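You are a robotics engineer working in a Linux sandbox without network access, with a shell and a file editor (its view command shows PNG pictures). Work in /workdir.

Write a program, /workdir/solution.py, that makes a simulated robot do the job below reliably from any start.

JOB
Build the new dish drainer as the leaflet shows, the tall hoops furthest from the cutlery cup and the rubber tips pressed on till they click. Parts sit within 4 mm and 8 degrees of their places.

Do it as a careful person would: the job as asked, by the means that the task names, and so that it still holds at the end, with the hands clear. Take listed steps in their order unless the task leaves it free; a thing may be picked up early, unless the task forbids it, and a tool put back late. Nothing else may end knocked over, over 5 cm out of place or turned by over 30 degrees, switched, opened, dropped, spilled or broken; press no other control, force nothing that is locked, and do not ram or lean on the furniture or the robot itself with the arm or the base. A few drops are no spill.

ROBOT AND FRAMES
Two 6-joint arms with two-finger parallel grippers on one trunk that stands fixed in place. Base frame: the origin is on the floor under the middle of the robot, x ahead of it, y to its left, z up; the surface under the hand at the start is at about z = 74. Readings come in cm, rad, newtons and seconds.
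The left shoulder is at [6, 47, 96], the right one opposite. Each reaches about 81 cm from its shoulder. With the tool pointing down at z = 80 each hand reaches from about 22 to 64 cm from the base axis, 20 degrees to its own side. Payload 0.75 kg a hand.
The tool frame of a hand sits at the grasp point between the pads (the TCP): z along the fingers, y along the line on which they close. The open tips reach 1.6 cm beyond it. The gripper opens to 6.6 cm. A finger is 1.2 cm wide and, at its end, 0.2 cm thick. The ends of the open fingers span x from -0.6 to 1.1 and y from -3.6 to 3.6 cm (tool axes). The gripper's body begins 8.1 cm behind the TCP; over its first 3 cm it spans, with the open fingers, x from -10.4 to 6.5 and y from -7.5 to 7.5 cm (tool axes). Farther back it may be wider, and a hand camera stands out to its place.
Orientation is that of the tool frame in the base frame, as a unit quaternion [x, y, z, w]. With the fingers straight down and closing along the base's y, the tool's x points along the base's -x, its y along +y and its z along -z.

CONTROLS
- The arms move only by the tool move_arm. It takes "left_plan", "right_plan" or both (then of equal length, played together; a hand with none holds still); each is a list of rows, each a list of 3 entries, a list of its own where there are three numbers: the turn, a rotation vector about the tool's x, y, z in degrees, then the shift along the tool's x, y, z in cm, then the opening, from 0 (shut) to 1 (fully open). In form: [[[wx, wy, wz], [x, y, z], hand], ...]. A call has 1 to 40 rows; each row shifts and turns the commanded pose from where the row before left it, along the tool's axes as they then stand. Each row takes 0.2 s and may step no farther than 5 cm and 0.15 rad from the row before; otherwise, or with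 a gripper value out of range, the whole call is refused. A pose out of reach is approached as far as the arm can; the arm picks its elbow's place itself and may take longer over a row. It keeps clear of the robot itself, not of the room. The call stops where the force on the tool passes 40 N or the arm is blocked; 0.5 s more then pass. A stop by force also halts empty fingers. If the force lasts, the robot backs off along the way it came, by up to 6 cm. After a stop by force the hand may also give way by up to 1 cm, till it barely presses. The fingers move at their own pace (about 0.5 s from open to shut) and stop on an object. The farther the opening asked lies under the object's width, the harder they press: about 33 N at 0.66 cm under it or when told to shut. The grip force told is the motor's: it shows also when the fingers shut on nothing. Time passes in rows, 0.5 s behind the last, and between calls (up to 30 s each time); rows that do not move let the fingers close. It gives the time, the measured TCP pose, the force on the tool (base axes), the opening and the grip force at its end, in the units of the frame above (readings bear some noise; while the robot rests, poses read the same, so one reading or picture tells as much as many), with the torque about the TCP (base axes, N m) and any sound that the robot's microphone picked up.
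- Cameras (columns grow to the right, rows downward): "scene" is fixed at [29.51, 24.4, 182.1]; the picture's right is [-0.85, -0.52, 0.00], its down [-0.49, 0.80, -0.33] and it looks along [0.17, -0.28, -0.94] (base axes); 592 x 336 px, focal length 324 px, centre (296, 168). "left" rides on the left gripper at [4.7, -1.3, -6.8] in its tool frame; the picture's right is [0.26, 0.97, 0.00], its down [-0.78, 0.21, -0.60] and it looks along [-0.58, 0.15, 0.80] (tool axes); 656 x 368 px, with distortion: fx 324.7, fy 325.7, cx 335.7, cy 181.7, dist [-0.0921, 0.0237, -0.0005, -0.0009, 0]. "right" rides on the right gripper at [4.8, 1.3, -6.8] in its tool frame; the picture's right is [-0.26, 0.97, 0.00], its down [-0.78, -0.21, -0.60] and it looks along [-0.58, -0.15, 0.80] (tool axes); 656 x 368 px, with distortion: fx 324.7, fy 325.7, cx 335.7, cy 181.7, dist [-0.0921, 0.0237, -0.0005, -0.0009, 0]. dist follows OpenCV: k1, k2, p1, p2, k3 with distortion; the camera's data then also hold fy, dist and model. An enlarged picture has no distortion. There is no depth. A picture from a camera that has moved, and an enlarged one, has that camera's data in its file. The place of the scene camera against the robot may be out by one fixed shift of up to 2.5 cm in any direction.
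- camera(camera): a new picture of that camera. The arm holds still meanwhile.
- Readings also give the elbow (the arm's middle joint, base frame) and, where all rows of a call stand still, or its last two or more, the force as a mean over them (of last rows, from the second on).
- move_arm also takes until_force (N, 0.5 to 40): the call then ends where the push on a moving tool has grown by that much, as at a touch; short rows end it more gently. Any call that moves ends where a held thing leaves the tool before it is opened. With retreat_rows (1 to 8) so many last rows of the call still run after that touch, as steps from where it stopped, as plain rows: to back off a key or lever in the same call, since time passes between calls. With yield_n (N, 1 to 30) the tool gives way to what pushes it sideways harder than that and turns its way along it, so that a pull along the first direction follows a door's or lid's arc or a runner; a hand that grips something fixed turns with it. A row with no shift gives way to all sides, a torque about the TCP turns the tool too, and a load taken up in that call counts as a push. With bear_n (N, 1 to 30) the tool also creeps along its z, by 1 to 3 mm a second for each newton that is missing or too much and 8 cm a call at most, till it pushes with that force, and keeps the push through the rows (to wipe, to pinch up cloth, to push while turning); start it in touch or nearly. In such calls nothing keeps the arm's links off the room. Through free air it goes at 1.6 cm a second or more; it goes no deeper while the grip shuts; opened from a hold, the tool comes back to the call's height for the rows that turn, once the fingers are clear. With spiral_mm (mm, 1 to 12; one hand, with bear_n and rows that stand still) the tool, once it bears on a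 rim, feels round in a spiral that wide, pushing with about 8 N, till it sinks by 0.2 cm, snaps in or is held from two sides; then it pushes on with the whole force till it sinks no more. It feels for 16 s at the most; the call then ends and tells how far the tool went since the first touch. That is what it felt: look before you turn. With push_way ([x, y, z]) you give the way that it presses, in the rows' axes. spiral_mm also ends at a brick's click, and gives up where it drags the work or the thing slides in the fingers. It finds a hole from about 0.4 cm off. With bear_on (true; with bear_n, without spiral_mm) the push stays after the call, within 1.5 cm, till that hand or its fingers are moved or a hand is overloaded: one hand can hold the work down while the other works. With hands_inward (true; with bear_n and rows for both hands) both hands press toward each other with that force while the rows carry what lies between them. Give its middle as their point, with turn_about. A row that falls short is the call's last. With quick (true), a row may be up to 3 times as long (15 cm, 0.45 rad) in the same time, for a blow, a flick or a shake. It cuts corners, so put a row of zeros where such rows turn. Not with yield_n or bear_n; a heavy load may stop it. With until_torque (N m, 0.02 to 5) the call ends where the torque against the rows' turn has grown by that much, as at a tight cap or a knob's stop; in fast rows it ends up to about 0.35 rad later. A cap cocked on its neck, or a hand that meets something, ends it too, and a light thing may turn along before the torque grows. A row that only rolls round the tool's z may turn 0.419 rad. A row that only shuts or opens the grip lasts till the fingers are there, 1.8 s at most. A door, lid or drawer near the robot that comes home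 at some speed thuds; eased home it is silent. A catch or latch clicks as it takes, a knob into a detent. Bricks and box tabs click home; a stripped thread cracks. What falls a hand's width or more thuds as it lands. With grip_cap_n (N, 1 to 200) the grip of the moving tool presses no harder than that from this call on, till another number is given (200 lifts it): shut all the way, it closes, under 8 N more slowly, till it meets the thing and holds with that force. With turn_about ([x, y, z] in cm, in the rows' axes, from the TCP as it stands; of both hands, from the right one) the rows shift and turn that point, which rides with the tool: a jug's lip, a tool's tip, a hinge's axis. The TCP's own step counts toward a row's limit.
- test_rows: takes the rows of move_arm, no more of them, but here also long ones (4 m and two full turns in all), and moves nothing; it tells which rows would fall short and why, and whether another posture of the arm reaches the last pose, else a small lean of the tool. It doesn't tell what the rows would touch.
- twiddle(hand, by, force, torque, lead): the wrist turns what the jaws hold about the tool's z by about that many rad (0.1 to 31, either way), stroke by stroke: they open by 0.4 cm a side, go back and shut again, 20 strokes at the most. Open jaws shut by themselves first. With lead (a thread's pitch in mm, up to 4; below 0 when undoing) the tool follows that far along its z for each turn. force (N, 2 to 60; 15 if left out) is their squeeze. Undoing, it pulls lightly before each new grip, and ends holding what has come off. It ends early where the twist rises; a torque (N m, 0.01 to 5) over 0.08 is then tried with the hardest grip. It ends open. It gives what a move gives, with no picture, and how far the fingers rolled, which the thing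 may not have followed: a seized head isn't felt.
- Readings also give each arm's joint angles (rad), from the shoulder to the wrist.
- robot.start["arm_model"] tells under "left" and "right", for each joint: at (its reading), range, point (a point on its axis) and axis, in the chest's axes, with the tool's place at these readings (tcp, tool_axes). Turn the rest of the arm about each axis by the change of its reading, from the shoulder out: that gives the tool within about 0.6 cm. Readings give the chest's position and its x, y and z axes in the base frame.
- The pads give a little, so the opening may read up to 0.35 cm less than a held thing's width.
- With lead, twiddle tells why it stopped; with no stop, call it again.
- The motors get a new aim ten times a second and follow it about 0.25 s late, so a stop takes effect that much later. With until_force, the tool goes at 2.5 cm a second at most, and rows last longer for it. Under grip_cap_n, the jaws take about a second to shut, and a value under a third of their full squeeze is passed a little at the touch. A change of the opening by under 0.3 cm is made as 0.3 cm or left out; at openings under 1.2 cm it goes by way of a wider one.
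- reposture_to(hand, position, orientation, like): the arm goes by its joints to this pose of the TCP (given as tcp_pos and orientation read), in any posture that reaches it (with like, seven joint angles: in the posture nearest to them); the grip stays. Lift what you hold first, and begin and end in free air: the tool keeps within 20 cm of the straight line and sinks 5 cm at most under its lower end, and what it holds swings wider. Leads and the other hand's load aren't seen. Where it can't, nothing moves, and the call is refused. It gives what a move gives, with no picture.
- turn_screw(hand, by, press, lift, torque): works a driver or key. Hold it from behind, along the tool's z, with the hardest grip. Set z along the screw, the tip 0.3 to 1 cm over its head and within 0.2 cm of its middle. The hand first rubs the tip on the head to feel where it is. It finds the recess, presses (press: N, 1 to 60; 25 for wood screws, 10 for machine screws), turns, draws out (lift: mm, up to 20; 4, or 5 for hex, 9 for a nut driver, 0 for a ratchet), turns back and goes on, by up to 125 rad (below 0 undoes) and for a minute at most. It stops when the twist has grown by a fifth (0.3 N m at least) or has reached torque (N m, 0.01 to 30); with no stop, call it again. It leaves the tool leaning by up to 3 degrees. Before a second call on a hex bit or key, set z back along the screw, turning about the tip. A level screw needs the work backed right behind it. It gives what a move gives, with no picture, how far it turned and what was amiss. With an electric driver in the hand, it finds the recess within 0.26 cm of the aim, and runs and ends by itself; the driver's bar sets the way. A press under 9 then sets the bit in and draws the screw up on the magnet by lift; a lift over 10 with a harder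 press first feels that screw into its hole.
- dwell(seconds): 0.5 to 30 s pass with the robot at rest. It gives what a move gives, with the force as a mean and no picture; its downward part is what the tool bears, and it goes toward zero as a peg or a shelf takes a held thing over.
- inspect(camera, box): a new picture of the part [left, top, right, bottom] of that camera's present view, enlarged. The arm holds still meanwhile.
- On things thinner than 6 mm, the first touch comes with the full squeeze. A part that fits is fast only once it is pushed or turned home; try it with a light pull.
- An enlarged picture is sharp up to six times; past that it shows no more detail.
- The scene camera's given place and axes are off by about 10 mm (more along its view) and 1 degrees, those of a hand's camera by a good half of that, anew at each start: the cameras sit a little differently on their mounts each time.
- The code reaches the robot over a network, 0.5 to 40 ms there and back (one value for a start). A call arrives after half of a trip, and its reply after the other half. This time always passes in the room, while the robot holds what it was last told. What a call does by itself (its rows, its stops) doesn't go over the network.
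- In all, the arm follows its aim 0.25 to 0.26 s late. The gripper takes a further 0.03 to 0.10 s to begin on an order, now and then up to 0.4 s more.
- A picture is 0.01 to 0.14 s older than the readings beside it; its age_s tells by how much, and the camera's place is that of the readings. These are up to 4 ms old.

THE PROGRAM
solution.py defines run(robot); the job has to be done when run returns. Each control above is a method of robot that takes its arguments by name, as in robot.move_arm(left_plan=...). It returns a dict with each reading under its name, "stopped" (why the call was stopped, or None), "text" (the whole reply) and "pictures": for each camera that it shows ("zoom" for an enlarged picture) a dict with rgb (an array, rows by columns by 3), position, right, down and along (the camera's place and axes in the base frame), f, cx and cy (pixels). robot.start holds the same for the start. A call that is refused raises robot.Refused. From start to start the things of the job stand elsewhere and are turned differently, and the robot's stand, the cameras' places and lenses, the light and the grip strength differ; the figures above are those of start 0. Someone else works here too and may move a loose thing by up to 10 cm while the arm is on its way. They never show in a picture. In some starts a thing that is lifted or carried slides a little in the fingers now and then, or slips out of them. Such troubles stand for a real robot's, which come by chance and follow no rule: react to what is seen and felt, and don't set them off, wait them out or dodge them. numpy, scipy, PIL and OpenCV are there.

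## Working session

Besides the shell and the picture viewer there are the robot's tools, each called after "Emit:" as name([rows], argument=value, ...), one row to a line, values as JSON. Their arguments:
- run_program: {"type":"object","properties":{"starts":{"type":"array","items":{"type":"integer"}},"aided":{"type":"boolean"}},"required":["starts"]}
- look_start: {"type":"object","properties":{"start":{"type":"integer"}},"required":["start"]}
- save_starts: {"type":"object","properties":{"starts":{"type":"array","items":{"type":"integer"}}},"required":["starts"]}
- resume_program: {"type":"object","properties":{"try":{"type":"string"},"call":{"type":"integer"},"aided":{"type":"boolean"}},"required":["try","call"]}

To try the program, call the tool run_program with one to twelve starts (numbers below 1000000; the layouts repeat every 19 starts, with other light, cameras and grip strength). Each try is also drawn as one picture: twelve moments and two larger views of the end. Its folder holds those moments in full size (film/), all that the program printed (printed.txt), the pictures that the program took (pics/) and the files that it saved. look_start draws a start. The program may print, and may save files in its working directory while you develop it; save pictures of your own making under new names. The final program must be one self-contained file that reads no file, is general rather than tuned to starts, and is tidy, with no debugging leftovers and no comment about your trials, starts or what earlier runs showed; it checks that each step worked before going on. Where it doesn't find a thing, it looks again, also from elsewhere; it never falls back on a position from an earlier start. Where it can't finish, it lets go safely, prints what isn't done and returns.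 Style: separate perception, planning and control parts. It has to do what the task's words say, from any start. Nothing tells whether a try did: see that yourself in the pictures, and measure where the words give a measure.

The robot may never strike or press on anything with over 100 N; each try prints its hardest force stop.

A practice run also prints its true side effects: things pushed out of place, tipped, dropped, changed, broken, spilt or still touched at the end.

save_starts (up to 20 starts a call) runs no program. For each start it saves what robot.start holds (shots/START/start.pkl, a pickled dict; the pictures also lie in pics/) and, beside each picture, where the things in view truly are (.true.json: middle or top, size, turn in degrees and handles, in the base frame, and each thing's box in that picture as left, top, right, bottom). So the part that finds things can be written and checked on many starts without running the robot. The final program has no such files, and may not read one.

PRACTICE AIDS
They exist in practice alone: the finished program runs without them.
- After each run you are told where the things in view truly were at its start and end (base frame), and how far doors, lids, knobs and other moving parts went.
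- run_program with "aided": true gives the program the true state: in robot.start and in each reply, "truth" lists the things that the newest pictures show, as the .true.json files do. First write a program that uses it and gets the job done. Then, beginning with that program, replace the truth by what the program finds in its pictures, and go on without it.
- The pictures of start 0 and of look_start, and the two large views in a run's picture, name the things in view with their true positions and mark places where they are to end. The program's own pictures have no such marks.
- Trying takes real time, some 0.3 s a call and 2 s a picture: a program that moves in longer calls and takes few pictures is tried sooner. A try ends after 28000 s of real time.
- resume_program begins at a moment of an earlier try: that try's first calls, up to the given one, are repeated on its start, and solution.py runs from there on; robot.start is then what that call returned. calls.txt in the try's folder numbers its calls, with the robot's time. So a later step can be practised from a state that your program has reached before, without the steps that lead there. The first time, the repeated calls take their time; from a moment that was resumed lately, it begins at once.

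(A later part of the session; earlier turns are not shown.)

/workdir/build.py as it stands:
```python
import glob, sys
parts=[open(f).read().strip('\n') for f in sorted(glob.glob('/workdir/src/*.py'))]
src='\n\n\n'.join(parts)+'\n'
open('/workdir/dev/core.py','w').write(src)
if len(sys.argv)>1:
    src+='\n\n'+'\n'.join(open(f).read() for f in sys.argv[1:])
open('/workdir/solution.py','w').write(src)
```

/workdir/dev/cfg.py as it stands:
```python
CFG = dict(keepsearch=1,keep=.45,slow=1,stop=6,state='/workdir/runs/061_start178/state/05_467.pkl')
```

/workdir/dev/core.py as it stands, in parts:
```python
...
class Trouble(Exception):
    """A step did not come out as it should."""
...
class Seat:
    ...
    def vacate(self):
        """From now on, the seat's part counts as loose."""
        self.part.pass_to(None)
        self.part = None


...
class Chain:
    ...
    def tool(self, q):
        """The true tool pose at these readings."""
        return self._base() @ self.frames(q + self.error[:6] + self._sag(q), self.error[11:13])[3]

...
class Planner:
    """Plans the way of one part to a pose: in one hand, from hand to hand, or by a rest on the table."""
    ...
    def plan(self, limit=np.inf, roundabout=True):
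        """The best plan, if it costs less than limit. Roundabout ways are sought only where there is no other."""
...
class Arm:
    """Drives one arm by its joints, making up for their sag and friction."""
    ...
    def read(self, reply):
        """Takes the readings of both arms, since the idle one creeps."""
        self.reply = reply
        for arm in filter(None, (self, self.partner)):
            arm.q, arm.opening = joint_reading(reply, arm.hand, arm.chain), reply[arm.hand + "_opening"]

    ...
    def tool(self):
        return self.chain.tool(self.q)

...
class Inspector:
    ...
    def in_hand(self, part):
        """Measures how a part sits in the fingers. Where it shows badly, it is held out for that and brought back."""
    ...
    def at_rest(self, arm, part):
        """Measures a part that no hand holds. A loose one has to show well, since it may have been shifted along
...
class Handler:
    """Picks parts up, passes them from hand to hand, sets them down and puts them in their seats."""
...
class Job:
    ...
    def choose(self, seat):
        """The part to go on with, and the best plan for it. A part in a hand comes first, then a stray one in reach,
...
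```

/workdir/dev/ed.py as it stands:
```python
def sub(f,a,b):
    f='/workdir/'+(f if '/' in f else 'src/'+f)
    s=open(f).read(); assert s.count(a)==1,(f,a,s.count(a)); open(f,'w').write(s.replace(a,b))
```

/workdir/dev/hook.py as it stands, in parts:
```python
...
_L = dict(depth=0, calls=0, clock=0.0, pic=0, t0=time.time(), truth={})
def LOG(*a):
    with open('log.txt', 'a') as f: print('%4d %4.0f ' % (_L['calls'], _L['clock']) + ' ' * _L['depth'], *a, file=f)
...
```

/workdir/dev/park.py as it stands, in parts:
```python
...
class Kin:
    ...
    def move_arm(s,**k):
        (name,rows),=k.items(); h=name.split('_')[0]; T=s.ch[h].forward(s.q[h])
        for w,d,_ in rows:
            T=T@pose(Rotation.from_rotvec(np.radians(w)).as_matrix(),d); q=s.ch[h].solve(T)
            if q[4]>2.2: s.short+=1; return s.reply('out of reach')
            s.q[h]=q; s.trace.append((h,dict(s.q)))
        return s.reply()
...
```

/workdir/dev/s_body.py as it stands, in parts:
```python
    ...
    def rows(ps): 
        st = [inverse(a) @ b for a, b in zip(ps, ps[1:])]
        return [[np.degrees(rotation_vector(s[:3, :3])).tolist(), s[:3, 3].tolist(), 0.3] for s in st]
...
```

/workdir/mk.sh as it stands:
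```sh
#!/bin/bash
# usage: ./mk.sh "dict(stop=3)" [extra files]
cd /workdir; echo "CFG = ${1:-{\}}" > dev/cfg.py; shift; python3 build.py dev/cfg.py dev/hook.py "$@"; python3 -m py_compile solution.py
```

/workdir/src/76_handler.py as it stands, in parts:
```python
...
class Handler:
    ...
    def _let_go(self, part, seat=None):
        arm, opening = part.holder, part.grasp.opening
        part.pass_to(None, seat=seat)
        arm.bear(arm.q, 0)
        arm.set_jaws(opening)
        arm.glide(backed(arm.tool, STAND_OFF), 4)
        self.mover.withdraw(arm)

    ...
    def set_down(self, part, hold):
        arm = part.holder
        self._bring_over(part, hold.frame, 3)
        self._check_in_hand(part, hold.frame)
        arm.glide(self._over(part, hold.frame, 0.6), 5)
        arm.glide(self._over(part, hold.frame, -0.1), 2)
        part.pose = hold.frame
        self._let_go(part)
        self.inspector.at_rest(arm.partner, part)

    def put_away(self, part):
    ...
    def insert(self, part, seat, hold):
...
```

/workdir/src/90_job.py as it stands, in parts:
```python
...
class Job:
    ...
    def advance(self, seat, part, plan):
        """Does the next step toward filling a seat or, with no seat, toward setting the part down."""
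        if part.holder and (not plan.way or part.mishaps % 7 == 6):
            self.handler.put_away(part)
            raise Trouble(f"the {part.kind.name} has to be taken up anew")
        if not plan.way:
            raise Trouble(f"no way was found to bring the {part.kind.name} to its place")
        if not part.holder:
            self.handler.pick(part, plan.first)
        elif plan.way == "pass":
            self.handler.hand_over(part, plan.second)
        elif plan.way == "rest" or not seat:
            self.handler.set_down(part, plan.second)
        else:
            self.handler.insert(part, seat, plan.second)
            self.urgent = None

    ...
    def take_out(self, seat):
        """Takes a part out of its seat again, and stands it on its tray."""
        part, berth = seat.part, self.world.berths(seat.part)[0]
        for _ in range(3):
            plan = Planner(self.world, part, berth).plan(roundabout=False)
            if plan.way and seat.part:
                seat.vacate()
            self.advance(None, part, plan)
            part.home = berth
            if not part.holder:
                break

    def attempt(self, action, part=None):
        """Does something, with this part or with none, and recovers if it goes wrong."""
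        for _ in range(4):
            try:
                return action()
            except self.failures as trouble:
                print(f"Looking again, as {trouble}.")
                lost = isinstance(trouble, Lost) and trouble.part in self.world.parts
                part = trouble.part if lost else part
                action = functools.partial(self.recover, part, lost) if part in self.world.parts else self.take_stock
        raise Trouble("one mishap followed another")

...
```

View /workdir/view/t.png

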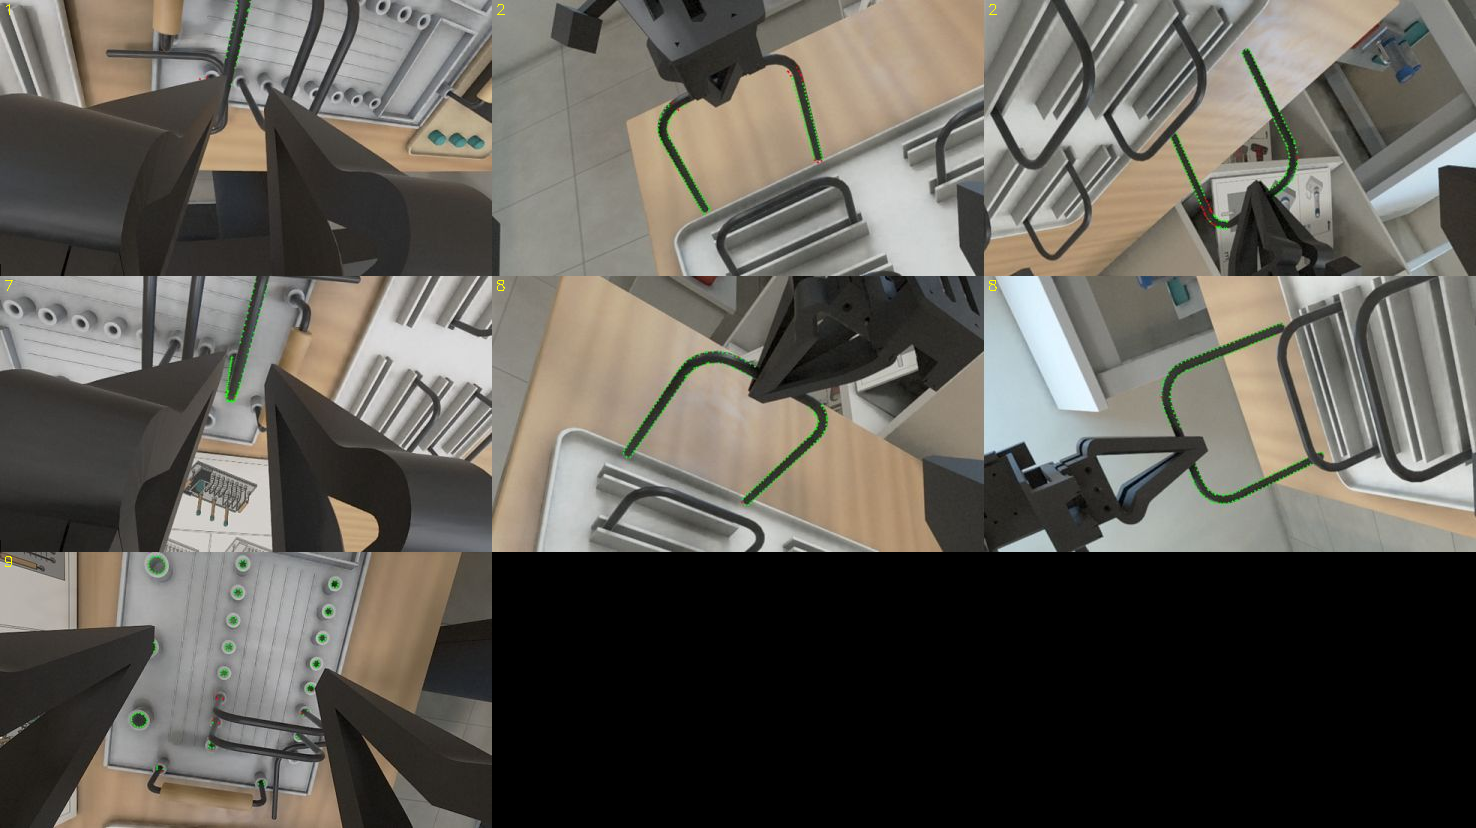

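```bash
cd /workdir && python3 - <<'EOF'
import sys; sys.path.insert(0,'dev')
from ed import sub
s=open('src/90_job.py').read()
a=s.index('        for _ in range(3):\n            plan = Planner(self.world, part, berth)'); b=s.index('    def attempt')
s=s[:a]+'''        plan = Planner(self.world, part, berth).plan(roundabout=False)
        if plan.way:
            seat.vacate()
        self.advance(None, part, plan)
        part.home = berth
        self.inspector.in_hand(part)
        for _ in range(2):
            if part.holder:
                self.advance(None, part, Planner(self.world, part, berth).plan(roundabout=False))

'''+s[b:]
open('src/90_job.py','w').write(s)
sub('src/90_job.py','''            self.handler.set_down(part, plan.second)
''','''            self.handler.set_down(part, plan.second)
            self.inspector.at_rest(plan.second.arm.partner if seat else plan.second.arm, part)
''')
sub('src/76_handler.py','''        self._let_go(part)
        self.inspector.at_rest(arm.partner, part)
''','''        self._let_go(part)
''')
EOF
python3 build.py; for n in 176 182; do echo == $n; grep -v 'slow miss\|settle\|bear \|park \|deck right\|deck left' runs/061_start$n/log.txt | grep -B5 -A2 'PRINT [LT]' | cut -c1-170; done | head -130; echo; grep -h 'in_hand tip' runs/061_start*/log.txt | grep -o ' l[0-9.]*\]' | tr -d ' l]' | sort -n | tr '\n' ' '
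```

```text
== 176
 310  637   = in_hand tall hoop[37.35 6.83 81.89 h-0 l0.4] ->  
 341  672    = _line_up tall hoop[37.14 7.19 77.11 h-1 l0.4] -> 0.27 
 344  675   = _lower tall hoop[37.22 6.97 76.88 h-1 l0.1] -> False 
 344  675   LOWERED tall hoop False 0.08 1.48
 345  677  X insert the tall hoop did not go in 
 345  677  PRINT Looking again, as the tall hoop did not go in.
 345  677  > recover tall hoop[37.18 7.13 79.00 h-1 l0.3] False
 347  680  = choose seat tall hoop -> tall hoop[37.11 7.27 84.98 h-1 l0.5] plan 1.3 l(0.0,0.3,9.2 p15 l15 c0.0) insert l(0.0,0.3,9.2 p15 l15 c1.1) 
--
 453  867  > insert tall hoop[50.00 31.36 76.85 h0 l0.3] seat tall hoop l(2.4,0.0,9.7 p21 l15 c1.5)
 458  884    = measure right 0.80 1 ->  fit q0.98 n101 v1 d0.043 step [-0.  0. -0.] [-0.05 -0.01 -0.  ] 031_measure
 463  894    = measure right ->  fit q0.97 n194 v2 d0.052 step [-1.6 -8.2 -1.2] [-0.8  -0.09  0.39] 032_measure
 463  894   = in_hand tall hoop[35.09 2.03 80.86 h-178 l7.9] ->  
 463  894  X insert the tall hoop has slid in the fingers 
 463  894  PRINT Looking again, as the tall hoop has slid in the fingers.
 463  894  > recover tall hoop[35.09 2.03 80.86 h-178 l7.9] False
 465  898   !! move_arm stopped in row 8 (left hand): the held thing left the tool; the commanded pose is now the measured one heard: thud | stopped in row 8 (left hand):
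 465  898   FOLLOW FAILED left from [ 1.13  0.77  0.89 -0.32  1.61 -2.07] aim [ 1.12  0.77  0.87 -0.32  1.62 -2.07] path [[1.13, 0.77, 0.87, -0.32, 1.63, -2.08], [1.13, 0
 465  898  X recover the left arm was stopped: stopped in row 8 (left hand): the held thing left the tool; the commanded pose is now the measured one 
 465  898  PRINT Looking again, as the left arm was stopped: stopped in row 8 (left hand): the held thing left the tool; the commanded pose is now the measured one.
 465  898  > recover tall hoop[34.98 2.16 86.09 h-178 l8.1] False
 466  900   > find_anew tall hoop[34.99 2.16 86.10 h-178 l8.1]
--
 498  966    = measure left 0.80 1 ->  fit q0.90 n124 v1 d0.043 step [-0.  -0.   0.2] [0.09 0.04 0.01] 036_measure
 503  970    = measure left 0.80 3 ->  fit q0.91 n371 v3 d0.027 step [-0.   0.   0.1] [-0.05  0.03 -0.01] 037_measure
 507  978    = measure left ->  fit q0.91 n251 v2 d0.051 step [ 0.5 -2.8  3.3] [0.09 0.36 0.07] 038_measure
 507  978   = in_hand tall hoop[37.52 2.55 81.84 h-15 l0.9] ->  
 507  978  X insert the tall hoop has slid in the fingers 
 507  978  PRINT Looking again, as the tall hoop has slid in the fingers.
 507  978  > recover tall hoop[37.52 2.55 81.84 h-15 l0.9] False
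 509  982  = choose seat tall hoop -> tall hoop[37.48 2.45 88.12 h-16 l0.9] plan 2.7 r(4.4,-0.9,7.3 p70 l0 c0.0) insert r(4.4,-0.9,7.3 p70 l0 c0.2) 
--
 680 1287  > insert low hoop[50.13 35.54 77.05 h0 l0.5] seat low hoop l(2.4,-0.0,6.4 p14 l0 c0.1)
 685 1304    = measure right 0.80 1 ->  fit q0.90 n102 v1 d0.044 step [-0. -0. -0.] [-0.01 -0.02 -0.  ] 055_measure
 691 1317    = measure right ->  fit q0.99 n154 v2 d0.054 step [ 1.  -7.9 -0.2] [-0.24  0.    0.29] 056_measure
 691 1317   = in_hand low hoop[36.08 -5.69 81.41 h180 l8.1] ->  
 691 1317  X insert the low hoop has slid in the fingers 
 691 1317  PRINT Looking again, as the low hoop has slid in the fingers.
 691 1317  > recover low hoop[36.08 -5.69 81.41 h180 l8.1] False
 693 1320  = choose seat low hoop -> low hoop[36.00 -5.62 85.07 h179 l8.2] plan 0.7 l(2.3,-0.0,6.8 p22 l1 c0.0) insert l(2.3,-0.0,6.8 p22 l1 c0.1) 
--
1245 2418   SEATED tip [0.06 0.03 0.08] lean 0.3 
1245 2418   SEATED tip [-0.03  0.04  0.1 ] lean 0.9 
1245 2418   SEATED sponge dish [ 0.02  0.03 -0.17] lean 1.6 turn -0.5
1245 2418   SEATED cup [0.11 0.07 0.03] lean 0.6 turn -0.0
1245 2418   SEATED divider [ 0.09  0.03 -0.05] lean 0.9 turn -0.1
1245 2418  PRINT The drainer is built.
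1249 2424  END real 1450 cpu 143 mb 381
== 182
 156  303   = _lower handle[51.97 16.78 75.69 h-178 l1.4] -> True 
 156  303   LOWERED handle True 0.19 0.23
 164  322    = measure right ->  fit q1.10 n221 v2 d0.054 step [ 2.8 -0.   0.6] [ 0.2  -0.11  0.47] 005_measure
 164  322   = at_rest handle[51.66 16.72 75.92 h-177 l2.8] ->  
 164  322  SEATED handle [-0.2   0.26  0.47] lean 2.8 turn 0.6
 164  322  PRINT The handle does not sit right.
 164  322  = choose seat handle -> handle[51.66 16.72 75.92 h-177 l2.8] plan 0.0 l(0.0,0.0,5.0 p0 l0 c0.0) insert l(0.0,0.0,5.0 p0 l0 c0.0) 
 164  322  > pick handle[51.66 16.72 75.92 h-177 l2.8] l(0.0,0.0,5.0 p0 l0 c0.0)
--
 631 1256   = in_hand low hoop[48.58 -2.20 81.49 h-177 l1.1] ->  
 647 1280    = _line_up low hoop[48.70 -2.53 77.36 h-178 l0.4] -> 0.12 
 650 1283   = _lower low hoop[48.87 -2.79 77.05 h-178 l0.6] -> False 
 650 1283   LOWERED low hoop False 0.29 1.60
 651 1285  X insert the low hoop did not go in 
 651 1285  PRINT Looking again, as the low hoop did not go in.
 651 1285  > recover low hoop[49.01 -2.95 79.28 h-178 l0.9] False
 652 1287  = choose seat low hoop -> low hoop[49.03 -2.99 79.38 h-178 l1.0] plan 1.1 l(0.2,0.1,6.3 p20 l14 c0.0) insert l(0.2,0.1,6.3 p20 l14 c0.5) 
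--
 693 1365  > insert low hoop[55.97 28.30 77.17 h180 l0.4] seat low hoop l(4.1,0.1,5.7 p45 l0 c0.5)
 696 1371    = measure right 0.80 1 ->  fit q0.92 n76 v1 d0.052 step [-0.  0.  0.] [ 0.    0.03 -0.  ] 057_measure
 701 1380    = measure right ->  fit q0.97 n187 v2 d0.052 step [ 1.  -5.5  0.3] [-0.29  0.01  0.36] 058_measure
 701 1380   = in_hand low hoop[48.52 -4.92 80.73 h-177 l5.7] ->  
 701 1380  X insert the low hoop has slid in the fingers 
 701 1380  PRINT Looking again, as the low hoop has slid in the fingers.
 701 1380  > recover low hoop[48.52 -4.92 80.73 h-177 l5.7] False
 703 1383  = choose seat low hoop -> low hoop[48.48 -5.04 84.73 h-177 l5.9] plan 1.7 l(4.2,0.1,6.2 p50 l1 c0.0) insert l(4.2,0.1,6.2 p50 l1 c0.3) 
--
1251 2480   = in_hand divider[48.94 -10.79 89.27 h-88 l1.0] ->  
1262 2496    = _line_up divider[48.58 -10.60 83.91 h-88 l0.6] -> 0.03 
1265 2499   = _lower divider[48.60 -10.46 83.54 h-88 l0.9] -> False 
1265 2499   LOWERED divider False 0.16 7.63
1266 2501  X insert the divider did not go in 
1266 2501  PRINT Looking again, as the divider did not go in.
1266 2501  > recover divider[48.55 -10.57 85.46 h-88 l0.6] False
1267 2502  = choose seat divider -> divider[48.59 -10.54 85.58 h-88 l0.7] plan 0.0 r(-0.1,-0.0,8.8 p15 l0 c0.0) insert r(-0.1,-0.0,8.8 p15 l0 c0.0) 
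--
1343 2673   SEATED tip [-0.    0.01  0.03] lean 0.4 
1343 2673   SEATED tip [-0.01 -0.01  0.1 ] lean 0.8 
1343 2673   SEATED sponge dish [ 0.06 -0.04 -0.09] lean 0.1 turn -0.4
1343 2673   SEATED cup [ 0.03 -0.07  0.04] lean 0.7 turn -0.1
1343 2673   SEATED divider [-0.02 -0.01 -0.12] lean 0.1 turn -0.5
1343 2673  PRINT The drainer is built.
1347 2680  END real 1592 cpu 146 mb 381

0.1 0.2 0.3 0.3 0.5 0.5 0.6 0.6 0.7 0.7 0.8 0.9 0.9 0.9 1.0 1.0 1.1 1.3 1.4 1.5 1.8 1.9 2.0 2.1 2.5 2.8 3.0 
```

```bash
cd /workdir && cat > dev/s_drop2.py <<'EOF'
# lets parts go on their way to a really half-built deck, to try the recovery
_N = int(os.getcwd().split('start')[-1]); _R = np.random.default_rng(_N + CFG.get('seed', 0))
_L['todo'] = list(_R.choice(CFG['seats'], CFG['drops'], replace=False))
def _drop(s):
    _L['drop'] = None
    LOG('PRINT DROP at', s.tool[:3, 3].round(1))
    z = [0, 0, 0]; wide = min((s.gripped + 1.0) / 6.6, 1)
    s.robot.move_arm(**{s.hand + '_plan': [[z, z, wide]] * 4})
    s.robot.move_arm(**{s.hand + '_plan': [[z, z, 0.0]] * 2})
    s.read(s.robot.dwell(seconds=0.5)); s.way[:], s.aim, s.in_step = 0, s.q, False
    raise Trouble('injected drop')
_pl = Arm._play
def _pl2(s, rows):
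    d = _L.get('drop')
    if d and d[0] is s and s.gripped:
        if d[1] < len(rows):
            if d[1]: _pl(s, rows[:d[1]])
            _drop(s)
        d[1] -= len(rows)
    _pl(s, rows)
Arm._play = _pl2
_lu = Handler._line_up
def _lu2(s, part, goal):
    if _L.get('drop'): _drop(part.holder)
    return _lu(s, part, goal)
Handler._line_up = _lu2
_in = Handler.insert
def _in2(s, part, seat, hold):
    if _L.get('seat') in _L['todo']:
        _L['todo'].remove(_L['seat']); _L['drop'] = [part.holder, int(_R.integers(*CFG['rows']))]
    return _in(s, part, seat, hold)
Handler.insert = _in2
EOF
./mk.sh "dict(keepsearch=1,keep=.45,slow=0,stop=10,seats=[3,4,5,6,7,8,9],drops=3,rows=(18,48))" dev/s_drop2.py
```

```text
(no output)
```

Emit:
run_program(starts=[120,121,122,123,125,127,128,131])

```text
start 120: the program ran to its end; ended at 2662 s after 1247 calls; force stops 0; side effects: none; picture: runs/063_start120/film.png
truly, at the start (base frame, cm): drainer deck middle [53.8, 0.2, 75.5], turned -87.0 degrees; tall plate hoop middle [56.3, 43.1, 79.3], turned -84.0 degrees; tall plate hoop middle [41.9, 32.9, 79.3], turned -84.0 degrees; tall plate hoop middle [57.2, 34.5, 79.3], turned -84.0 degrees; tall plate hoop middle [41.0, 41.5, 79.3], turned -84.0 degrees; low saucer hoop middle [56.7, 38.8, 77.6], turned -84.0 degrees; low saucer hoop middle [42.3, 28.6, 77.6], turned -84.0 degrees; low saucer hoop middle [57.6, 30.3, 77.6], turned -84.0 degrees; low saucer hoop middle [41.4, 37.2, 77.6], turned -84.0 degrees; beech drainer handle middle [58.1, 26.0, 77.4], turned -84.0 degrees; beech drainer handle middle [42.8, 24.4, 77.4], turned -84.0 degrees; beech glass post middle [62.1, -23.8, 80.4], turned -90.0 degrees; beech glass post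 middle [62.1, -29.3, 80.4], turned -90.0 degrees; beech glass post middle [62.1, -34.8, 80.4], turned -90.0 degrees; black cutlery cup middle [49.8, -25.8, 78.4], turned -90.0 degrees; teal cutlery divider middle [55.3, -37.8, 79.3], turned -90.0 degrees
truly, at the end (base frame, cm): drainer deck middle [45.6, 12.5, 76.2], turned 179.0 degrees; tall plate hoop middle [34.5, -5.5, 74.8], turned -85.0 degrees; tall plate hoop middle [68.7, -1.0, 74.3], turned -170.0 degrees; tall plate hoop middle [57.2, 34.5, 79.3], turned -84.0 degrees; tall plate hoop middle [40.5, -9.2, 74.6], turned -119.0 degrees; low saucer hoop middle [56.7, 38.8, 77.6], turned -84.0 degrees; low saucer hoop middle [42.3, 28.6, 77.6], turned -84.0 degrees; low saucer hoop middle [57.6, 30.3, 77.6], turned -84.0 degrees; low saucer hoop middle [41.4, 37.0, 77.6], turned -84.0 degrees; beech drainer handle middle [30.7, 12.2, 79.8], turned -12.0 degrees; beech drainer handle middle [69.9, 36.1, 75.2], turned -26.0 degrees; beech glass post middle [62.1, -23.8, 80.4], turned -90.0 degrees; beech glass post middle [62.1, -29.3, 80.4], turned -90.0 degrees; beech glass post middle [62.1, -34.8, 80.4], turned -90.0 degrees; black cutlery cup middle [49.8, -25.8, 78.4], turned -90.0 degrees; teal cutlery divider middle [55.3, -37.8, 79.3], turned -90.0 degrees

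start 121: the program ran to its end; ended at 1914 s after 929 calls; force stops 0; side effects: none; picture: runs/063_start121/film.png
truly, at the start (base frame, cm): drainer deck middle [52.5, 5.1, 75.5], turned -91.0 degrees; tall plate hoop middle [55.8, 50.2, 79.3], turned -88.0 degrees; tall plate hoop middle [40.8, 41.0, 79.3], turned -88.0 degrees; tall plate hoop middle [56.2, 41.6, 79.3], turned -88.0 degrees; tall plate hoop middle [40.5, 49.6, 79.3], turned -88.0 degrees; low saucer hoop middle [56.0, 45.9, 77.6], turned -88.0 degrees; low saucer hoop middle [41.0, 36.7, 77.6], turned -88.0 degrees; low saucer hoop middle [56.4, 37.3, 77.6], turned -88.0 degrees; low saucer hoop middle [40.6, 45.3, 77.6], turned -88.0 degrees; beech drainer handle middle [56.5, 33.0, 77.4], turned -88.0 degrees; beech drainer handle middle [41.1, 32.4, 77.4], turned -88.0 degrees; beech glass post middle [62.7, -19.0, 80.4], turned -92.0 degrees; beech glass post middle [62.5, -24.5, 80.4], turned -92.0 degrees; beech glass post middle [62.4, -29.9, 80.4], turned -92.0 degrees; black cutlery cup middle [50.3, -20.6, 78.4], turned -92.0 degrees; teal cutlery divider middle [55.5, -32.8, 79.3], turned -92.0 degrees
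truly, at the end (base frame, cm): drainer deck middle [52.5, 5.2, 75.5], turned -91.0 degrees; tall plate hoop middle [48.6, 12.8, 80.3], turned -91.0 degrees; tall plate hoop middle [48.7, 14.9, 80.3], turned -91.0 degrees; tall plate hoop middle [48.6, 9.7, 80.3], turned 89.0 degrees; tall plate hoop middle [48.7, 17.8, 80.3], turned 89.0 degrees; low saucer hoop middle [48.4, 2.2, 78.6], turned 89.0 degrees; low saucer hoop middle [48.5, 4.8, 78.6], turned 89.0 degrees; low saucer hoop middle [48.4, -0.4, 78.6], turned -91.0 degrees; low saucer hoop middle [48.5, 7.4, 78.6], turned 89.0 degrees; beech drainer handle middle [52.2, -10.8, 78.4], turned 89.0 degrees; beech drainer handle middle [52.7, 21.2, 78.4], turned 89.0 degrees; beech glass post middle [62.7, -19.0, 80.4], turned -92.0 degrees; beech glass post middle [62.5, -24.5, 80.4], turned -92.0 degrees; beech glass post middle [62.4, -29.9, 80.4], turned -92.0 degrees; black cutlery cup middle [50.3, -20.6, 78.4], turned -92.0 degrees; teal cutlery divider middle [55.5, -32.8, 79.3], turned -92.0 degrees

start 122: the program ran to its end; ended at 1931 s after 855 calls; force stops 0; side effects: drainer hoop on the floor; picture: runs/063_start122/film.png
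truly, at the start (base frame, cm): drainer deck middle [48.2, -3.5, 75.5], turned -91.0 degrees; tall plate hoop middle [51.3, 37.8, 79.3], turned -90.0 degrees; tall plate hoop middle [35.9, 29.3, 79.3], turned -90.0 degrees; tall plate hoop middle [51.3, 29.2, 79.3], turned -90.0 degrees; tall plate hoop middle [35.9, 37.9, 79.3], turned -90.0 degrees; low saucer hoop middle [51.3, 33.5, 77.6], turned -90.0 degrees; low saucer hoop middle [35.9, 25.0, 77.6], turned -90.0 degrees; low saucer hoop middle [51.3, 24.9, 77.6], turned -90.0 degrees; low saucer hoop middle [35.9, 33.6, 77.6], turned -90.0 degrees; beech drainer handle middle [51.3, 20.6, 77.4], turned -90.0 degrees; beech drainer handle middle [35.9, 20.7, 77.4], turned -90.0 degrees; beech glass post middle [57.8, -27.4, 80.4], turned -86.0 degrees; beech glass post middle [58.2, -32.9, 80.4], turned -86.0 degrees; beech glass post middle [58.6, -38.4, 80.4], turned -86.0 degrees; black cutlery cup middle [45.7, -30.4, 78.4], turned -86.0 degrees; teal cutlery divider middle [52.1, -41.9, 79.3], turned -86.0 degrees
truly, at the end (base frame, cm): drainer deck middle [48.2, -3.5, 75.5], turned -91.0 degrees; tall plate hoop middle [44.5, 9.3, 80.3], turned 89.0 degrees; tall plate hoop middle [51.3, 29.2, 79.3], turned -90.0 degrees; tall plate hoop middle [44.4, 6.3, 80.3], turned -91.0 degrees; low saucer hoop middle [51.3, 33.5, 77.6], turned -90.0 degrees; low saucer hoop middle [35.9, 25.0, 77.6], turned -90.0 degrees; low saucer hoop middle [51.3, 24.9, 77.6], turned -90.0 degrees; low saucer hoop middle [35.9, 33.6, 77.6], turned -90.0 degrees; beech drainer handle middle [47.8, -19.5, 78.4], turned 89.0 degrees; beech drainer handle middle [48.6, 12.5, 78.4], turned 89.0 degrees; beech glass post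 middle [57.8, -27.4, 80.4], turned -86.0 degrees; beech glass post middle [58.2, -32.9, 80.4], turned -86.0 degrees; beech glass post middle [58.6, -38.4, 80.4], turned -86.0 degrees; black cutlery cup middle [45.7, -30.4, 78.4], turned -86.0 degrees; teal cutlery divider middle [52.1, -41.9, 79.3], turned -86.0 degrees; black sponge dish middle [43.1, -42.6, 75.7], turned -86.0 degrees

start 123: the program ran to its end; ended at 7249 s after 2909 calls; force stops 0; side effects: drainer hoop on the floor; picture: runs/063_start123/film.png
truly, at the start (base frame, cm): drainer deck middle [53.5, -14.5, 75.5], turned -87.0 degrees; tall plate hoop middle [59.5, 28.5, 79.3], turned -91.0 degrees; tall plate hoop middle [43.9, 20.2, 79.3], turned -91.0 degrees; tall plate hoop middle [59.3, 19.9, 79.3], turned -91.0 degrees; tall plate hoop middle [44.1, 28.8, 79.3], turned -91.0 degrees; low saucer hoop middle [59.4, 24.2, 77.6], turned -91.0 degrees; low saucer hoop middle [43.8, 15.9, 77.6], turned -91.0 degrees; low saucer hoop middle [59.2, 15.6, 77.6], turned -91.0 degrees; low saucer hoop middle [44.0, 24.5, 77.6], turned -91.0 degrees; beech drainer handle middle [59.1, 11.3, 77.4], turned -91.0 degrees; beech drainer handle middle [43.7, 11.6, 77.4], turned -91.0 degrees; beech glass post middle [62.1, -38.8, 80.4], turned -90.0 degrees; beech glass post middle [62.1, -44.3, 80.4], turned -90.0 degrees; beech glass post middle [62.1, -49.8, 80.4], turned -90.0 degrees; black cutlery cup middle [49.8, -40.8, 78.4], turned -90.0 degrees; teal cutlery divider middle [55.3, -52.8, 79.3], turned -90.0 degrees
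truly, at the end (base frame, cm): drainer deck middle [53.5, -14.5, 75.5], turned -86.0 degrees; tall plate hoop middle [49.2, -10.1, 80.3], turned 94.0 degrees; tall plate hoop middle [48.7, -2.3, 80.3], turned 93.0 degrees; tall plate hoop middle [49.0, -7.5, 80.3], turned 93.0 degrees; tall plate hoop middle [48.9, -4.9, 80.3], turned 93.0 degrees; low saucer hoop middle [49.7, -17.8, 78.6], turned 93.0 degrees; low saucer hoop middle [49.3, -12.7, 78.6], turned 94.0 degrees; low saucer hoop middle [49.5, -15.2, 78.6], turned 93.0 degrees; beech drainer handle middle [54.5, -30.5, 78.4], turned 93.0 degrees; beech drainer handle middle [52.5, 1.5, 78.4], turned -86.0 degrees; beech glass post middle [62.1, -38.8, 80.4], turned -90.0 degrees; beech glass post middle [62.1, -44.3, 80.4], turned -90.0 degrees; beech glass post middle [62.1, -49.8, 80.4], turned -90.0 degrees; black cutlery cup middle [49.8, -40.8, 78.4], turned -90.0 degrees; teal cutlery divider middle [55.3, -52.8, 79.3], turned -90.0 degrees; black sponge dish middle [46.3, -52.8, 75.7], turned -90.0 degrees

start 125: the program ran to its end; ended at 3454 s after 1505 calls; force stops 0; side effects: drainer hoop on the floor; picture: runs/063_start125/film.png
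truly, at the start (base frame, cm): drainer deck middle [52.3, 0.6, 75.5], turned -87.0 degrees; tall plate hoop middle [55.4, 41.3, 79.3], turned -89.0 degrees; tall plate hoop middle [40.1, 32.5, 79.3], turned -89.0 degrees; tall plate hoop middle [55.5, 32.7, 79.3], turned -89.0 degrees; tall plate hoop middle [40.0, 41.1, 79.3], turned -89.0 degrees; low saucer hoop middle [55.5, 37.0, 77.6], turned -89.0 degrees; low saucer hoop middle [40.2, 28.2, 77.6], turned -89.0 degrees; low saucer hoop middle [55.6, 28.4, 77.6], turned -89.0 degrees; low saucer hoop middle [40.1, 36.8, 77.6], turned -89.0 degrees; beech drainer handle middle [55.6, 24.1, 77.4], turned -89.0 degrees; beech drainer handle middle [40.2, 23.9, 77.4], turned -89.0 degrees; beech glass post middle [60.7, -23.5, 80.4], turned -90.0 degrees; beech glass post middle [60.7, -29.0, 80.4], turned -90.0 degrees; beech glass post middle [60.7, -34.5, 80.4], turned -90.0 degrees; black cutlery cup middle [48.4, -25.5, 78.4], turned -90.0 degrees; teal cutlery divider middle [53.9, -37.5, 79.3], turned -90.0 degrees
truly, at the end (base frame, cm): drainer deck middle [52.3, 0.6, 75.5], turned -87.0 degrees; tall plate hoop middle [48.0, 7.5, 80.3], turned -87.0 degrees; tall plate hoop middle [47.8, 12.8, 80.3], turned -87.0 degrees; tall plate hoop middle [47.8, 10.3, 80.3], turned -87.0 degrees; low saucer hoop middle [55.5, 37.0, 77.6], turned -89.0 degrees; low saucer hoop middle [40.2, 28.2, 77.6], turned -89.0 degrees; low saucer hoop middle [55.6, 28.4, 77.6], turned -89.0 degrees; low saucer hoop middle [40.1, 36.8, 77.6], turned -89.0 degrees; beech drainer handle middle [53.1, -15.4, 78.4], turned 93.0 degrees; beech drainer handle middle [51.6, 16.4, 78.4], turned 93.0 degrees; beech glass post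 middle [60.7, -23.5, 80.4], turned -90.0 degrees; beech glass post middle [60.7, -29.0, 80.4], turned -90.0 degrees; beech glass post middle [60.7, -34.5, 80.4], turned -90.0 degrees; black cutlery cup middle [48.4, -25.5, 78.4], turned -90.0 degrees; teal cutlery divider middle [53.9, -37.5, 79.3], turned -90.0 degrees; black sponge dish middle [44.9, -37.5, 75.7], turned -90.0 degrees

start 127: the program ran to its end; ended at 2196 s after 1040 calls; force stops 0; side effects: none; picture: runs/063_start127/film.png
truly, at the start (base frame, cm): drainer deck middle [48.4, 1.8, 75.5], turned -89.0 degrees; tall plate hoop middle [52.3, 44.5, 79.3], turned -89.0 degrees; tall plate hoop middle [37.1, 35.6, 79.3], turned -89.0 degrees; tall plate hoop middle [52.5, 35.9, 79.3], turned -89.0 degrees; tall plate hoop middle [37.0, 44.2, 79.3], turned -89.0 degrees; low saucer hoop middle [52.4, 40.2, 77.6], turned -89.0 degrees; low saucer hoop middle [37.2, 31.3, 77.6], turned -89.0 degrees; low saucer hoop middle [52.6, 31.6, 77.6], turned -89.0 degrees; low saucer hoop middle [37.0, 39.9, 77.6], turned -89.0 degrees; beech drainer handle middle [52.7, 27.3, 77.4], turned -89.0 degrees; beech drainer handle middle [37.3, 27.0, 77.4], turned -89.0 degrees; beech glass post middle [57.0, -23.8, 80.4], turned -94.0 degrees; beech glass post middle [56.6, -29.3, 80.4], turned -94.0 degrees; beech glass post middle [56.3, -34.8, 80.4], turned -94.0 degrees; black cutlery cup middle [44.6, -25.0, 78.4], turned -94.0 degrees; teal cutlery divider middle [49.3, -37.3, 79.3], turned -94.0 degrees
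truly, at the end (base frame, cm): drainer deck middle [48.4, 1.8, 75.5], turned -89.0 degrees; tall plate hoop middle [44.3, 6.5, 80.3], turned -89.0 degrees; tall plate hoop middle [44.1, 14.0, 80.3], turned 91.0 degrees; tall plate hoop middle [44.3, 9.3, 80.3], turned -89.0 degrees; tall plate hoop middle [44.2, 11.4, 80.3], turned -89.0 degrees; low saucer hoop middle [44.4, 1.3, 78.6], turned 91.0 degrees; low saucer hoop middle [60.8, 7.3, 75.8], turned 1.0 degrees; low saucer hoop middle [44.5, -1.5, 78.6], turned -89.0 degrees; low saucer hoop middle [44.4, 3.8, 78.6], turned -89.0 degrees; beech drainer handle middle [48.7, -14.2, 78.4], turned 91.0 degrees; beech drainer handle middle [48.1, 17.7, 78.4], turned 91.0 degrees; beech glass post middle [57.0, -23.8, 80.4], turned -94.0 degrees; beech glass post middle [56.6, -29.3, 80.4], turned -94.0 degrees; beech glass post middle [56.3, -34.8, 80.4], turned -94.0 degrees; black cutlery cup middle [44.6, -25.0, 78.4], turned -94.0 degrees; teal cutlery divider middle [49.3, -37.3, 79.3], turned -94.0 degrees

start 128: the program ran to its end; ended at 2226 s after 1096 calls; force stops 0; side effects: drainer hoop on the floor; picture: runs/063_start128/film.png
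truly, at the start (base frame, cm): drainer deck middle [53.6, -3.8, 75.5], turned -83.0 degrees; tall plate hoop middle [59.8, 38.1, 79.3], turned -89.0 degrees; tall plate hoop middle [44.6, 29.2, 79.3], turned -89.0 degrees; tall plate hoop middle [60.0, 29.5, 79.3], turned -89.0 degrees; tall plate hoop middle [44.4, 37.7, 79.3], turned -89.0 degrees; low saucer hoop middle [59.9, 33.8, 77.6], turned -89.0 degrees; low saucer hoop middle [44.7, 24.9, 77.6], turned -89.0 degrees; low saucer hoop middle [60.1, 25.2, 77.6], turned -89.0 degrees; low saucer hoop middle [44.5, 33.4, 77.6], turned -89.0 degrees; beech drainer handle middle [60.2, 20.9, 77.4], turned -89.0 degrees; beech drainer handle middle [44.8, 20.6, 77.4], turned -89.0 degrees; beech glass post middle [62.1, -28.8, 80.4], turned -90.0 degrees; beech glass post middle [62.1, -34.3, 80.4], turned -90.0 degrees; beech glass post middle [62.1, -39.8, 80.4], turned -90.0 degrees; black cutlery cup middle [49.8, -30.8, 78.4], turned -90.0 degrees; teal cutlery divider middle [55.3, -42.8, 79.3], turned -90.0 degrees
truly, at the end (base frame, cm): drainer deck middle [52.5, -5.8, 75.5], turned -79.0 degrees; tall plate hoop middle [47.2, 0.8, 80.3], turned -79.0 degrees; tall plate hoop middle [48.2, -4.6, 80.3], turned -79.0 degrees; tall plate hoop middle [47.7, -1.8, 80.3], turned -79.0 degrees; tall plate hoop middle [49.0, 0.4, 80.2], turned 102.0 degrees; low saucer hoop middle [59.8, 33.8, 77.6], turned -89.0 degrees; low saucer hoop middle [36.6, 9.1, 75.2], turned -11.0 degrees; low saucer hoop middle [59.9, 25.2, 77.6], turned -89.0 degrees; beech drainer handle middle [55.6, -21.5, 78.4], turned 101.0 degrees; beech drainer handle middle [49.5, 9.9, 78.4], turned 101.0 degrees; beech glass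 post middle [62.1, -29.1, 80.4], turned -89.0 degrees; beech glass post middle [62.1, -34.6, 80.4], turned -89.0 degrees; beech glass post middle [62.2, -40.1, 80.4], turned -89.0 degrees; black cutlery cup middle [49.8, -31.2, 78.4], turned -89.0 degrees; teal cutlery divider middle [55.4, -43.2, 79.3], turned -89.0 degrees; black sponge dish middle [46.4, -43.3, 75.7], turned -89.0 degrees

start 131: the program ran to its end; ended at 2173 s after 1082 calls; force stops 0; side effects: none; picture: runs/063_start131/film.png
truly, at the start (base frame, cm): drainer deck middle [41.4, -8.7, 75.5], turned -93.0 degrees; tall plate hoop middle [49.3, 34.0, 79.3], turned -96.0 degrees; tall plate hoop middle [33.1, 27.2, 79.3], turned -96.0 degrees; tall plate hoop middle [48.4, 25.5, 79.3], turned -96.0 degrees; tall plate hoop middle [34.0, 35.7, 79.3], turned -96.0 degrees; low saucer hoop middle [48.8, 29.7, 77.6], turned -96.0 degrees; low saucer hoop middle [32.6, 22.9, 77.6], turned -96.0 degrees; low saucer hoop middle [47.9, 21.2, 77.6], turned -96.0 degrees; low saucer hoop middle [33.5, 31.5, 77.6], turned -96.0 degrees; beech drainer handle middle [47.4, 16.9, 77.4], turned -96.0 degrees; beech drainer handle middle [32.1, 18.7, 77.4], turned -96.0 degrees; beech glass post middle [51.5, -32.6, 80.4], turned -86.0 degrees; beech glass post middle [51.9, -38.1, 80.4], turned -86.0 degrees; beech glass post middle [52.2, -43.6, 80.4], turned -86.0 degrees; black cutlery cup middle [39.4, -35.4, 78.4], turned -86.0 degrees; teal cutlery divider middle [45.6, -47.0, 79.3], turned -86.0 degrees
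truly, at the end (base frame, cm): drainer deck middle [41.4, -8.8, 75.5], turned -93.0 degrees; tall plate hoop middle [37.6, -3.6, 80.3], turned -93.0 degrees; tall plate hoop middle [38.0, 3.7, 80.3], turned 87.0 degrees; tall plate hoop middle [37.7, -1.5, 80.3], turned 87.0 degrees; tall plate hoop middle [37.9, 1.3, 80.3], turned -93.0 degrees; low saucer hoop middle [37.2, -14.1, 78.6], turned 87.0 degrees; low saucer hoop middle [36.4, -10.0, 78.5], turned -92.0 degrees; low saucer hoop middle [37.4, -8.9, 78.6], turned -93.0 degrees; low saucer hoop middle [37.3, -11.7, 78.6], turned 87.0 degrees; beech drainer handle middle [40.7, -24.8, 78.4], turned -93.0 degrees; beech drainer handle middle [42.2, 7.2, 78.4], turned -93.0 degrees; beech glass post middle [51.5, -32.6, 80.4], turned -86.0 degrees; beech glass post middle [51.9, -38.1, 80.4], turned -86.0 degrees; beech glass post middle [52.2, -43.6, 80.4], turned -86.0 degrees; black cutlery cup middle [39.4, -35.4, 78.4], turned -86.0 degrees; teal cutlery divider middle [45.6, -47.0, 79.3], turned -86.0 degrees
```

```bash
cd /workdir && cat > st.sh <<'EOF'
#!/bin/bash
# story of a run: ./st.sh RUN_startN [from] [to]
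grep 'PRINT\|find .*hoop\|find handle\|take_out\|!!\|choose.* l[1-9][0-9][0-9]*\.[0-9]\] \|put_away\|====\|Trace\|draw_deck' runs/$1/log.txt | grep -v 'WAY tip\|find low hoop 4 of 4' | awk -v a=${2:-0} -v b=${3:-99999} '$1>=a && $1<=b' | sed 's/Looking again, as //; s/= choose seat [a-z]* hoop -> //; s/  */ /g' | cut -c1-${4:-170}
EOF
chmod +x st.sh; for n in 120 122 131; do echo "== $n"; ./st.sh 063_start$n 230; done
```

```text
== 120
 276 558 ==== seat 3 tall hoop real 374
 323 660 ==== seat 4 tall hoop real 426
 337 690 PRINT DROP at [47. 6.5 98.3]
 338 692 !! move_arm None heard: thud 
 340 694 PRINT injected drop.
 357 724 find tall hoop 1 of 1 [49.62 6.44 75.04 h-177 l17.6] 025_find
 357 724 tall hoop[49.62 6.44 75.04 h-177 l17.6] plan 2.6 l(2.5,0.1,9.8 p33 l14 c0.6) insert l(2.5,0.1,9.8 p33 l14 c1.0) 
 357 724 > take_out seat tall hoop
 395 819 ==== seat 3 tall hoop real 528
 395 819 tall hoop[49.62 6.44 75.04 h-177 l17.6] plan 1.0 l(2.4,0.1,9.9 p21 l14 c0.1) insert l(2.4,0.1,9.9 p21 l14 c0.0) 
 408 838 PRINT the tall hoop is not where it was.
 429 876 find tall hoop 2 of 3 [57.46 34.32 74.45 h-174 l0.4] [42.17 32.70 74.43 h-174 l4.1] 035_find
 453 942 find tall hoop 0 of 1 036_find
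 467 985 find tall hoop 0 of 1 037_find
 480 1013 find tall hoop 0 of 1 038_find
 492 1041 find tall hoop 0 of 1 039_find
 504 1066 find tall hoop 0 of 1 040_find
 516 1094 find tall hoop 0 of 1 041_find
 529 1130 find tall hoop 0 of 1 042_find
 541 1169 find tall hoop 1 of 1 [41.35 38.96 77.16 h-173 l38.7] 043_find
 553 1202 tall hoop[41.35 38.96 77.16 h-173 l38.7] plan 0.9 l(1.1,-0.0,9.3 p21 l14 c0.2) insert l(1.1,-0.0,9.3 p21 l14 c0.2) 
 563 1215 tall hoop[41.30 38.90 82.36 h7 l38.2] plan 0.6 l(1.1,0.0,9.3 p20 l14 c0.0) insert l(1.1,0.0,9.3 p20 l14 c0.1) 
 611 1320 ==== seat 4 tall hoop real 891
 623 1343 PRINT the tall hoop is not where it was.
 642 1391 find tall hoop 1 of 2 [57.45 34.32 74.44 h6 l0.4] 058_find
 666 1444 find tall hoop 0 of 1 060_find
 680 1484 find tall hoop 0 of 1 062_find
 704 1537 find tall hoop 0 of 1 063_find
 716 1568 find tall hoop 1 of 1 [50.06 9.99 74.44 h11 l0.8] 
 743 1623 PRINT the tall hoop is not where it was.
 761 1669 find tall hoop 1 of 2 [57.44 34.35 74.44 h-174 l0.5] 073_find
 787 1745 find tall hoop 1 of 1 [48.93 19.20 81.15 h3 l66.2] 074_find
 798 1777 tall hoop[48.93 19.20 81.15 h3 l66.2] plan 3.8 r(-0.3,-0.1,9.8 p46 l14 c1.8) insert r(-0.3,-0.1,9.8 p46 l14 c1.1) 
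 823 1824 tall hoop[48.86 18.16 84.39 h2 l63.1] plan 1.5 r(0.4,-0.0,10.3 p47 l15 c0.0) insert r(0.4,-0.0,10.3 p47 l15 c0.6) 
 825 1834 !! move_arm None heard: thud, thud, thud, thud 
 914 2014 PRINT the deck was not found again.
 937 2077 PRINT the tall hoop is not where it was.
 946 2102 find tall hoop 1 of 1 [40.05 -1.88 95.05 h-10 l65.6] 090_find
 946 2102 tall hoop[40.05 -1.88 95.05 h-10 l65.6] plan 2.6 r(-3.6,-1.1,7.8 p84 l65 c0.0) pass l(1.2,-0.1,9.3 p14 l14 c0.2) 
 966 2153 PRINT the tall hoop is not where it was.
 975 2170 find tall hoop 1 of 1 [40.09 -4.49 92.78 h38 l58.9] 093_find
 975 2170 > put_away tall hoop[46.35 -7.93 93.11 h4 l43.1]
 980 2188 !! move_arm None heard: thud 
1069 2343 PRINT the deck was not found again.
1156 2491 PRINT the deck was not found again.
1243 2652 PRINT the deck was not found again.
1243 2652 PRINT Gave up: one mishap followed another. Not put in: tall hoop (2), low hoop (4), post (3), tip (3), sponge dish (1), cup (1), divider (1)
== 122
 273 568 ==== seat 3 tall hoop real 373
 326 672 ==== seat 4 tall hoop real 429
 341 699 PRINT DROP at [42.1 4.4 97.1]
 342 701 !! move_arm None heard: thud, thud 
 343 702 !! move_arm None heard: thud, thud 
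 344 703 PRINT injected drop.
 361 730 find tall hoop 0 of 1 025_find
 373 761 find tall hoop 0 of 1 026_find
 385 782 find tall hoop 0 of 1 027_find
 397 806 find tall hoop 0 of 1 028_find
 409 832 find tall hoop 0 of 1 029_find
 421 856 find tall hoop 0 of 1 030_find
 434 893 find tall hoop 0 of 1 031_find
 447 935 find tall hoop 0 of 1 032_find
 459 967 find tall hoop 0 of 1 033_find
 471 1004 find tall hoop 0 of 1 034_find
 483 1032 find tall hoop 0 of 1 035_find
 495 1061 find tall hoop 0 of 1 036_find
 507 1097 find tall hoop 0 of 1 037_find
 519 1124 find tall hoop 0 of 1 038_find
 531 1151 find tall hoop 0 of 1 039_find
 531 1151 PRINT not found: tall hoop.
 545 1185 find tall hoop 0 of 1 041_find
 558 1219 find tall hoop 0 of 1 042_find
 570 1246 find tall hoop 0 of 1 043_find
 582 1273 find tall hoop 0 of 1 044_find
 594 1309 find tall hoop 0 of 1 045_find
 606 1337 find tall hoop 0 of 1 046_find
 618 1368 find tall hoop 0 of 1 047_find
 630 1398 find tall hoop 0 of 1 048_find
 642 1426 find tall hoop 0 of 1 049_find
 654 1459 find tall hoop 0 of 1 050_find
 666 1491 find tall hoop 0 of 1 051_find
 678 1516 find tall hoop 0 of 1 052_find
 690 1544 find tall hoop 0 of 1 053_find
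 690 1544 PRINT not found: tall hoop.
 704 1572 find tall hoop 0 of 1 055_find
 716 1600 find tall hoop 0 of 1 056_find
 728 1624 find tall hoop 0 of 1 057_find
 742 1653 find tall hoop 0 of 1 058_find
 754 1677 find tall hoop 0 of 1 059_find
 766 1715 find tall hoop 0 of 1 060_find
 779 1751 find tall hoop 0 of 1 061_find
 791 1774 find tall hoop 0 of 1 062_find
 803 1805 find tall hoop 0 of 1 063_find
 815 1838 find tall hoop 0 of 1 064_find
 827 1866 find tall hoop 0 of 1 065_find
 839 1894 find tall hoop 0 of 1 066_find
 851 1922 find tall hoop 0 of 1 067_find
 851 1922 PRINT not found: tall hoop.
 851 1922 PRINT Gave up: one mishap followed another. Not put in: tall hoop (2), low hoop (4), post (3), tip (3), sponge dish (1), cup (1), divider (1)
== 131
 270 577 ==== seat 3 tall hoop real 383
 315 674 ==== seat 4 tall hoop real 434
 360 754 ==== seat 5 tall hoop real 485
 373 780 PRINT DROP at [40. 0.8 97.7]
 374 782 !! move_arm None heard: thud 
 376 784 PRINT injected drop.
 394 817 find tall hoop 1 of 1 [40.73 0.60 75.44 h24 l5.4] 029_find
 450 919 ==== seat 6 low hoop real 592
 477 969 low hoop[38.01 0.46 90.82 h27 l23.4] plan 1.1 r(-2.4,0.0,6.3 p21 l15 c0.0) insert r(-2.4,0.0,6.3 p21 l15 c0.2) 
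 486 982 PRINT DROP at [34.5 -6.7 88.7]
 489 986 PRINT injected drop.
 510 1030 find low hoop 0 of 1 040_find
 522 1060 find low hoop 0 of 1 041_find
 534 1081 find low hoop 0 of 1 042_find
 547 1109 find low hoop 0 of 1 043_find
 559 1131 find low hoop 0 of 1 044_find
 571 1156 find low hoop 0 of 1 045_find
 584 1191 find low hoop 0 of 1 046_find
 596 1218 find low hoop 0 of 1 047_find
 609 1251 find low hoop 0 of 1 048_find
 621 1276 find low hoop 0 of 1 049_find
 634 1317 find low hoop 0 of 1 050_find
 646 1345 find low hoop 1 of 1 [32.55 22.64 69.89 h173 l2.9] 051_find
 715 1460 ==== seat 7 low hoop real 1019
 728 1491 PRINT the low hoop is not where it was.
 744 1521 find low hoop 2 of 3 [49.02 29.30 74.39 h173 l0.5] [33.73 31.29 74.37 h-7 l0.2] 060_find
 768 1574 find low hoop 0 of 1 061_find
 780 1603 find low hoop 0 of 1 062_find
 792 1625 find low hoop 0 of 1 063_find
 804 1652 find low hoop 0 of 1 064_find
 816 1676 find low hoop 0 of 1 065_find
 828 1703 find low hoop 1 of 1 [37.72 -5.22 75.36 h175 l11.9] 066_find
 841 1736 low hoop[37.72 -5.22 75.36 h175 l11.9] plan 2.8 r(0.0,0.1,6.4 p14 l14 c1.9) insert r(0.0,0.1,6.4 p14 l14 c0.3) 
 853 1754 low hoop[37.81 -5.05 87.85 h175 l12.0] plan 1.0 r(-0.1,0.0,6.5 p15 l15 c0.0) insert r(-0.1,0.0,6.5 p15 l15 c0.5) 
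 894 1822 ==== seat 8 low hoop real 1337
 950 1922 ==== seat 9 low hoop real 1406
 973 1977 low hoop[42.11 2.95 90.99 h93 l24.6] plan 0.7 r(-2.4,0.1,6.6 p14 l0 c0.0) insert r(-2.4,0.1,6.6 p14 l0 c0.1) 
 974 1982 PRINT DROP at [ 34.8 -32.4 108.4]
 975 1984 !! move_arm None heard: thud 
 977 1986 PRINT injected drop.
 995 2018 find low hoop 1 of 1 [34.48 -32.82 76.85 h-177 l115.8] 086_find
 995 2018 low hoop[34.48 -32.82 76.85 h-177 l115.8] plan 5.5 r(4.5,0.8,1.2 p90 l0 c0.0) pass l(-2.5,0.1,6.3 p33 l14 c1.7) 
1006 2040 low hoop[34.65 -32.51 87.42 h-177 l115.3] plan 5.5 r(4.5,0.8,1.2 p90 l0 c0.0) pass l(-2.5,0.1,6.3 p33 l14 c1.7) 
1026 2077 low hoop[44.61 -0.61 94.38 h-132 l56.6] plan 2.6 l(-2.5,0.1,6.4 p33 l14 c0.0) insert l(-2.5,0.1,6.4 p33 l14 c1.6) 
```

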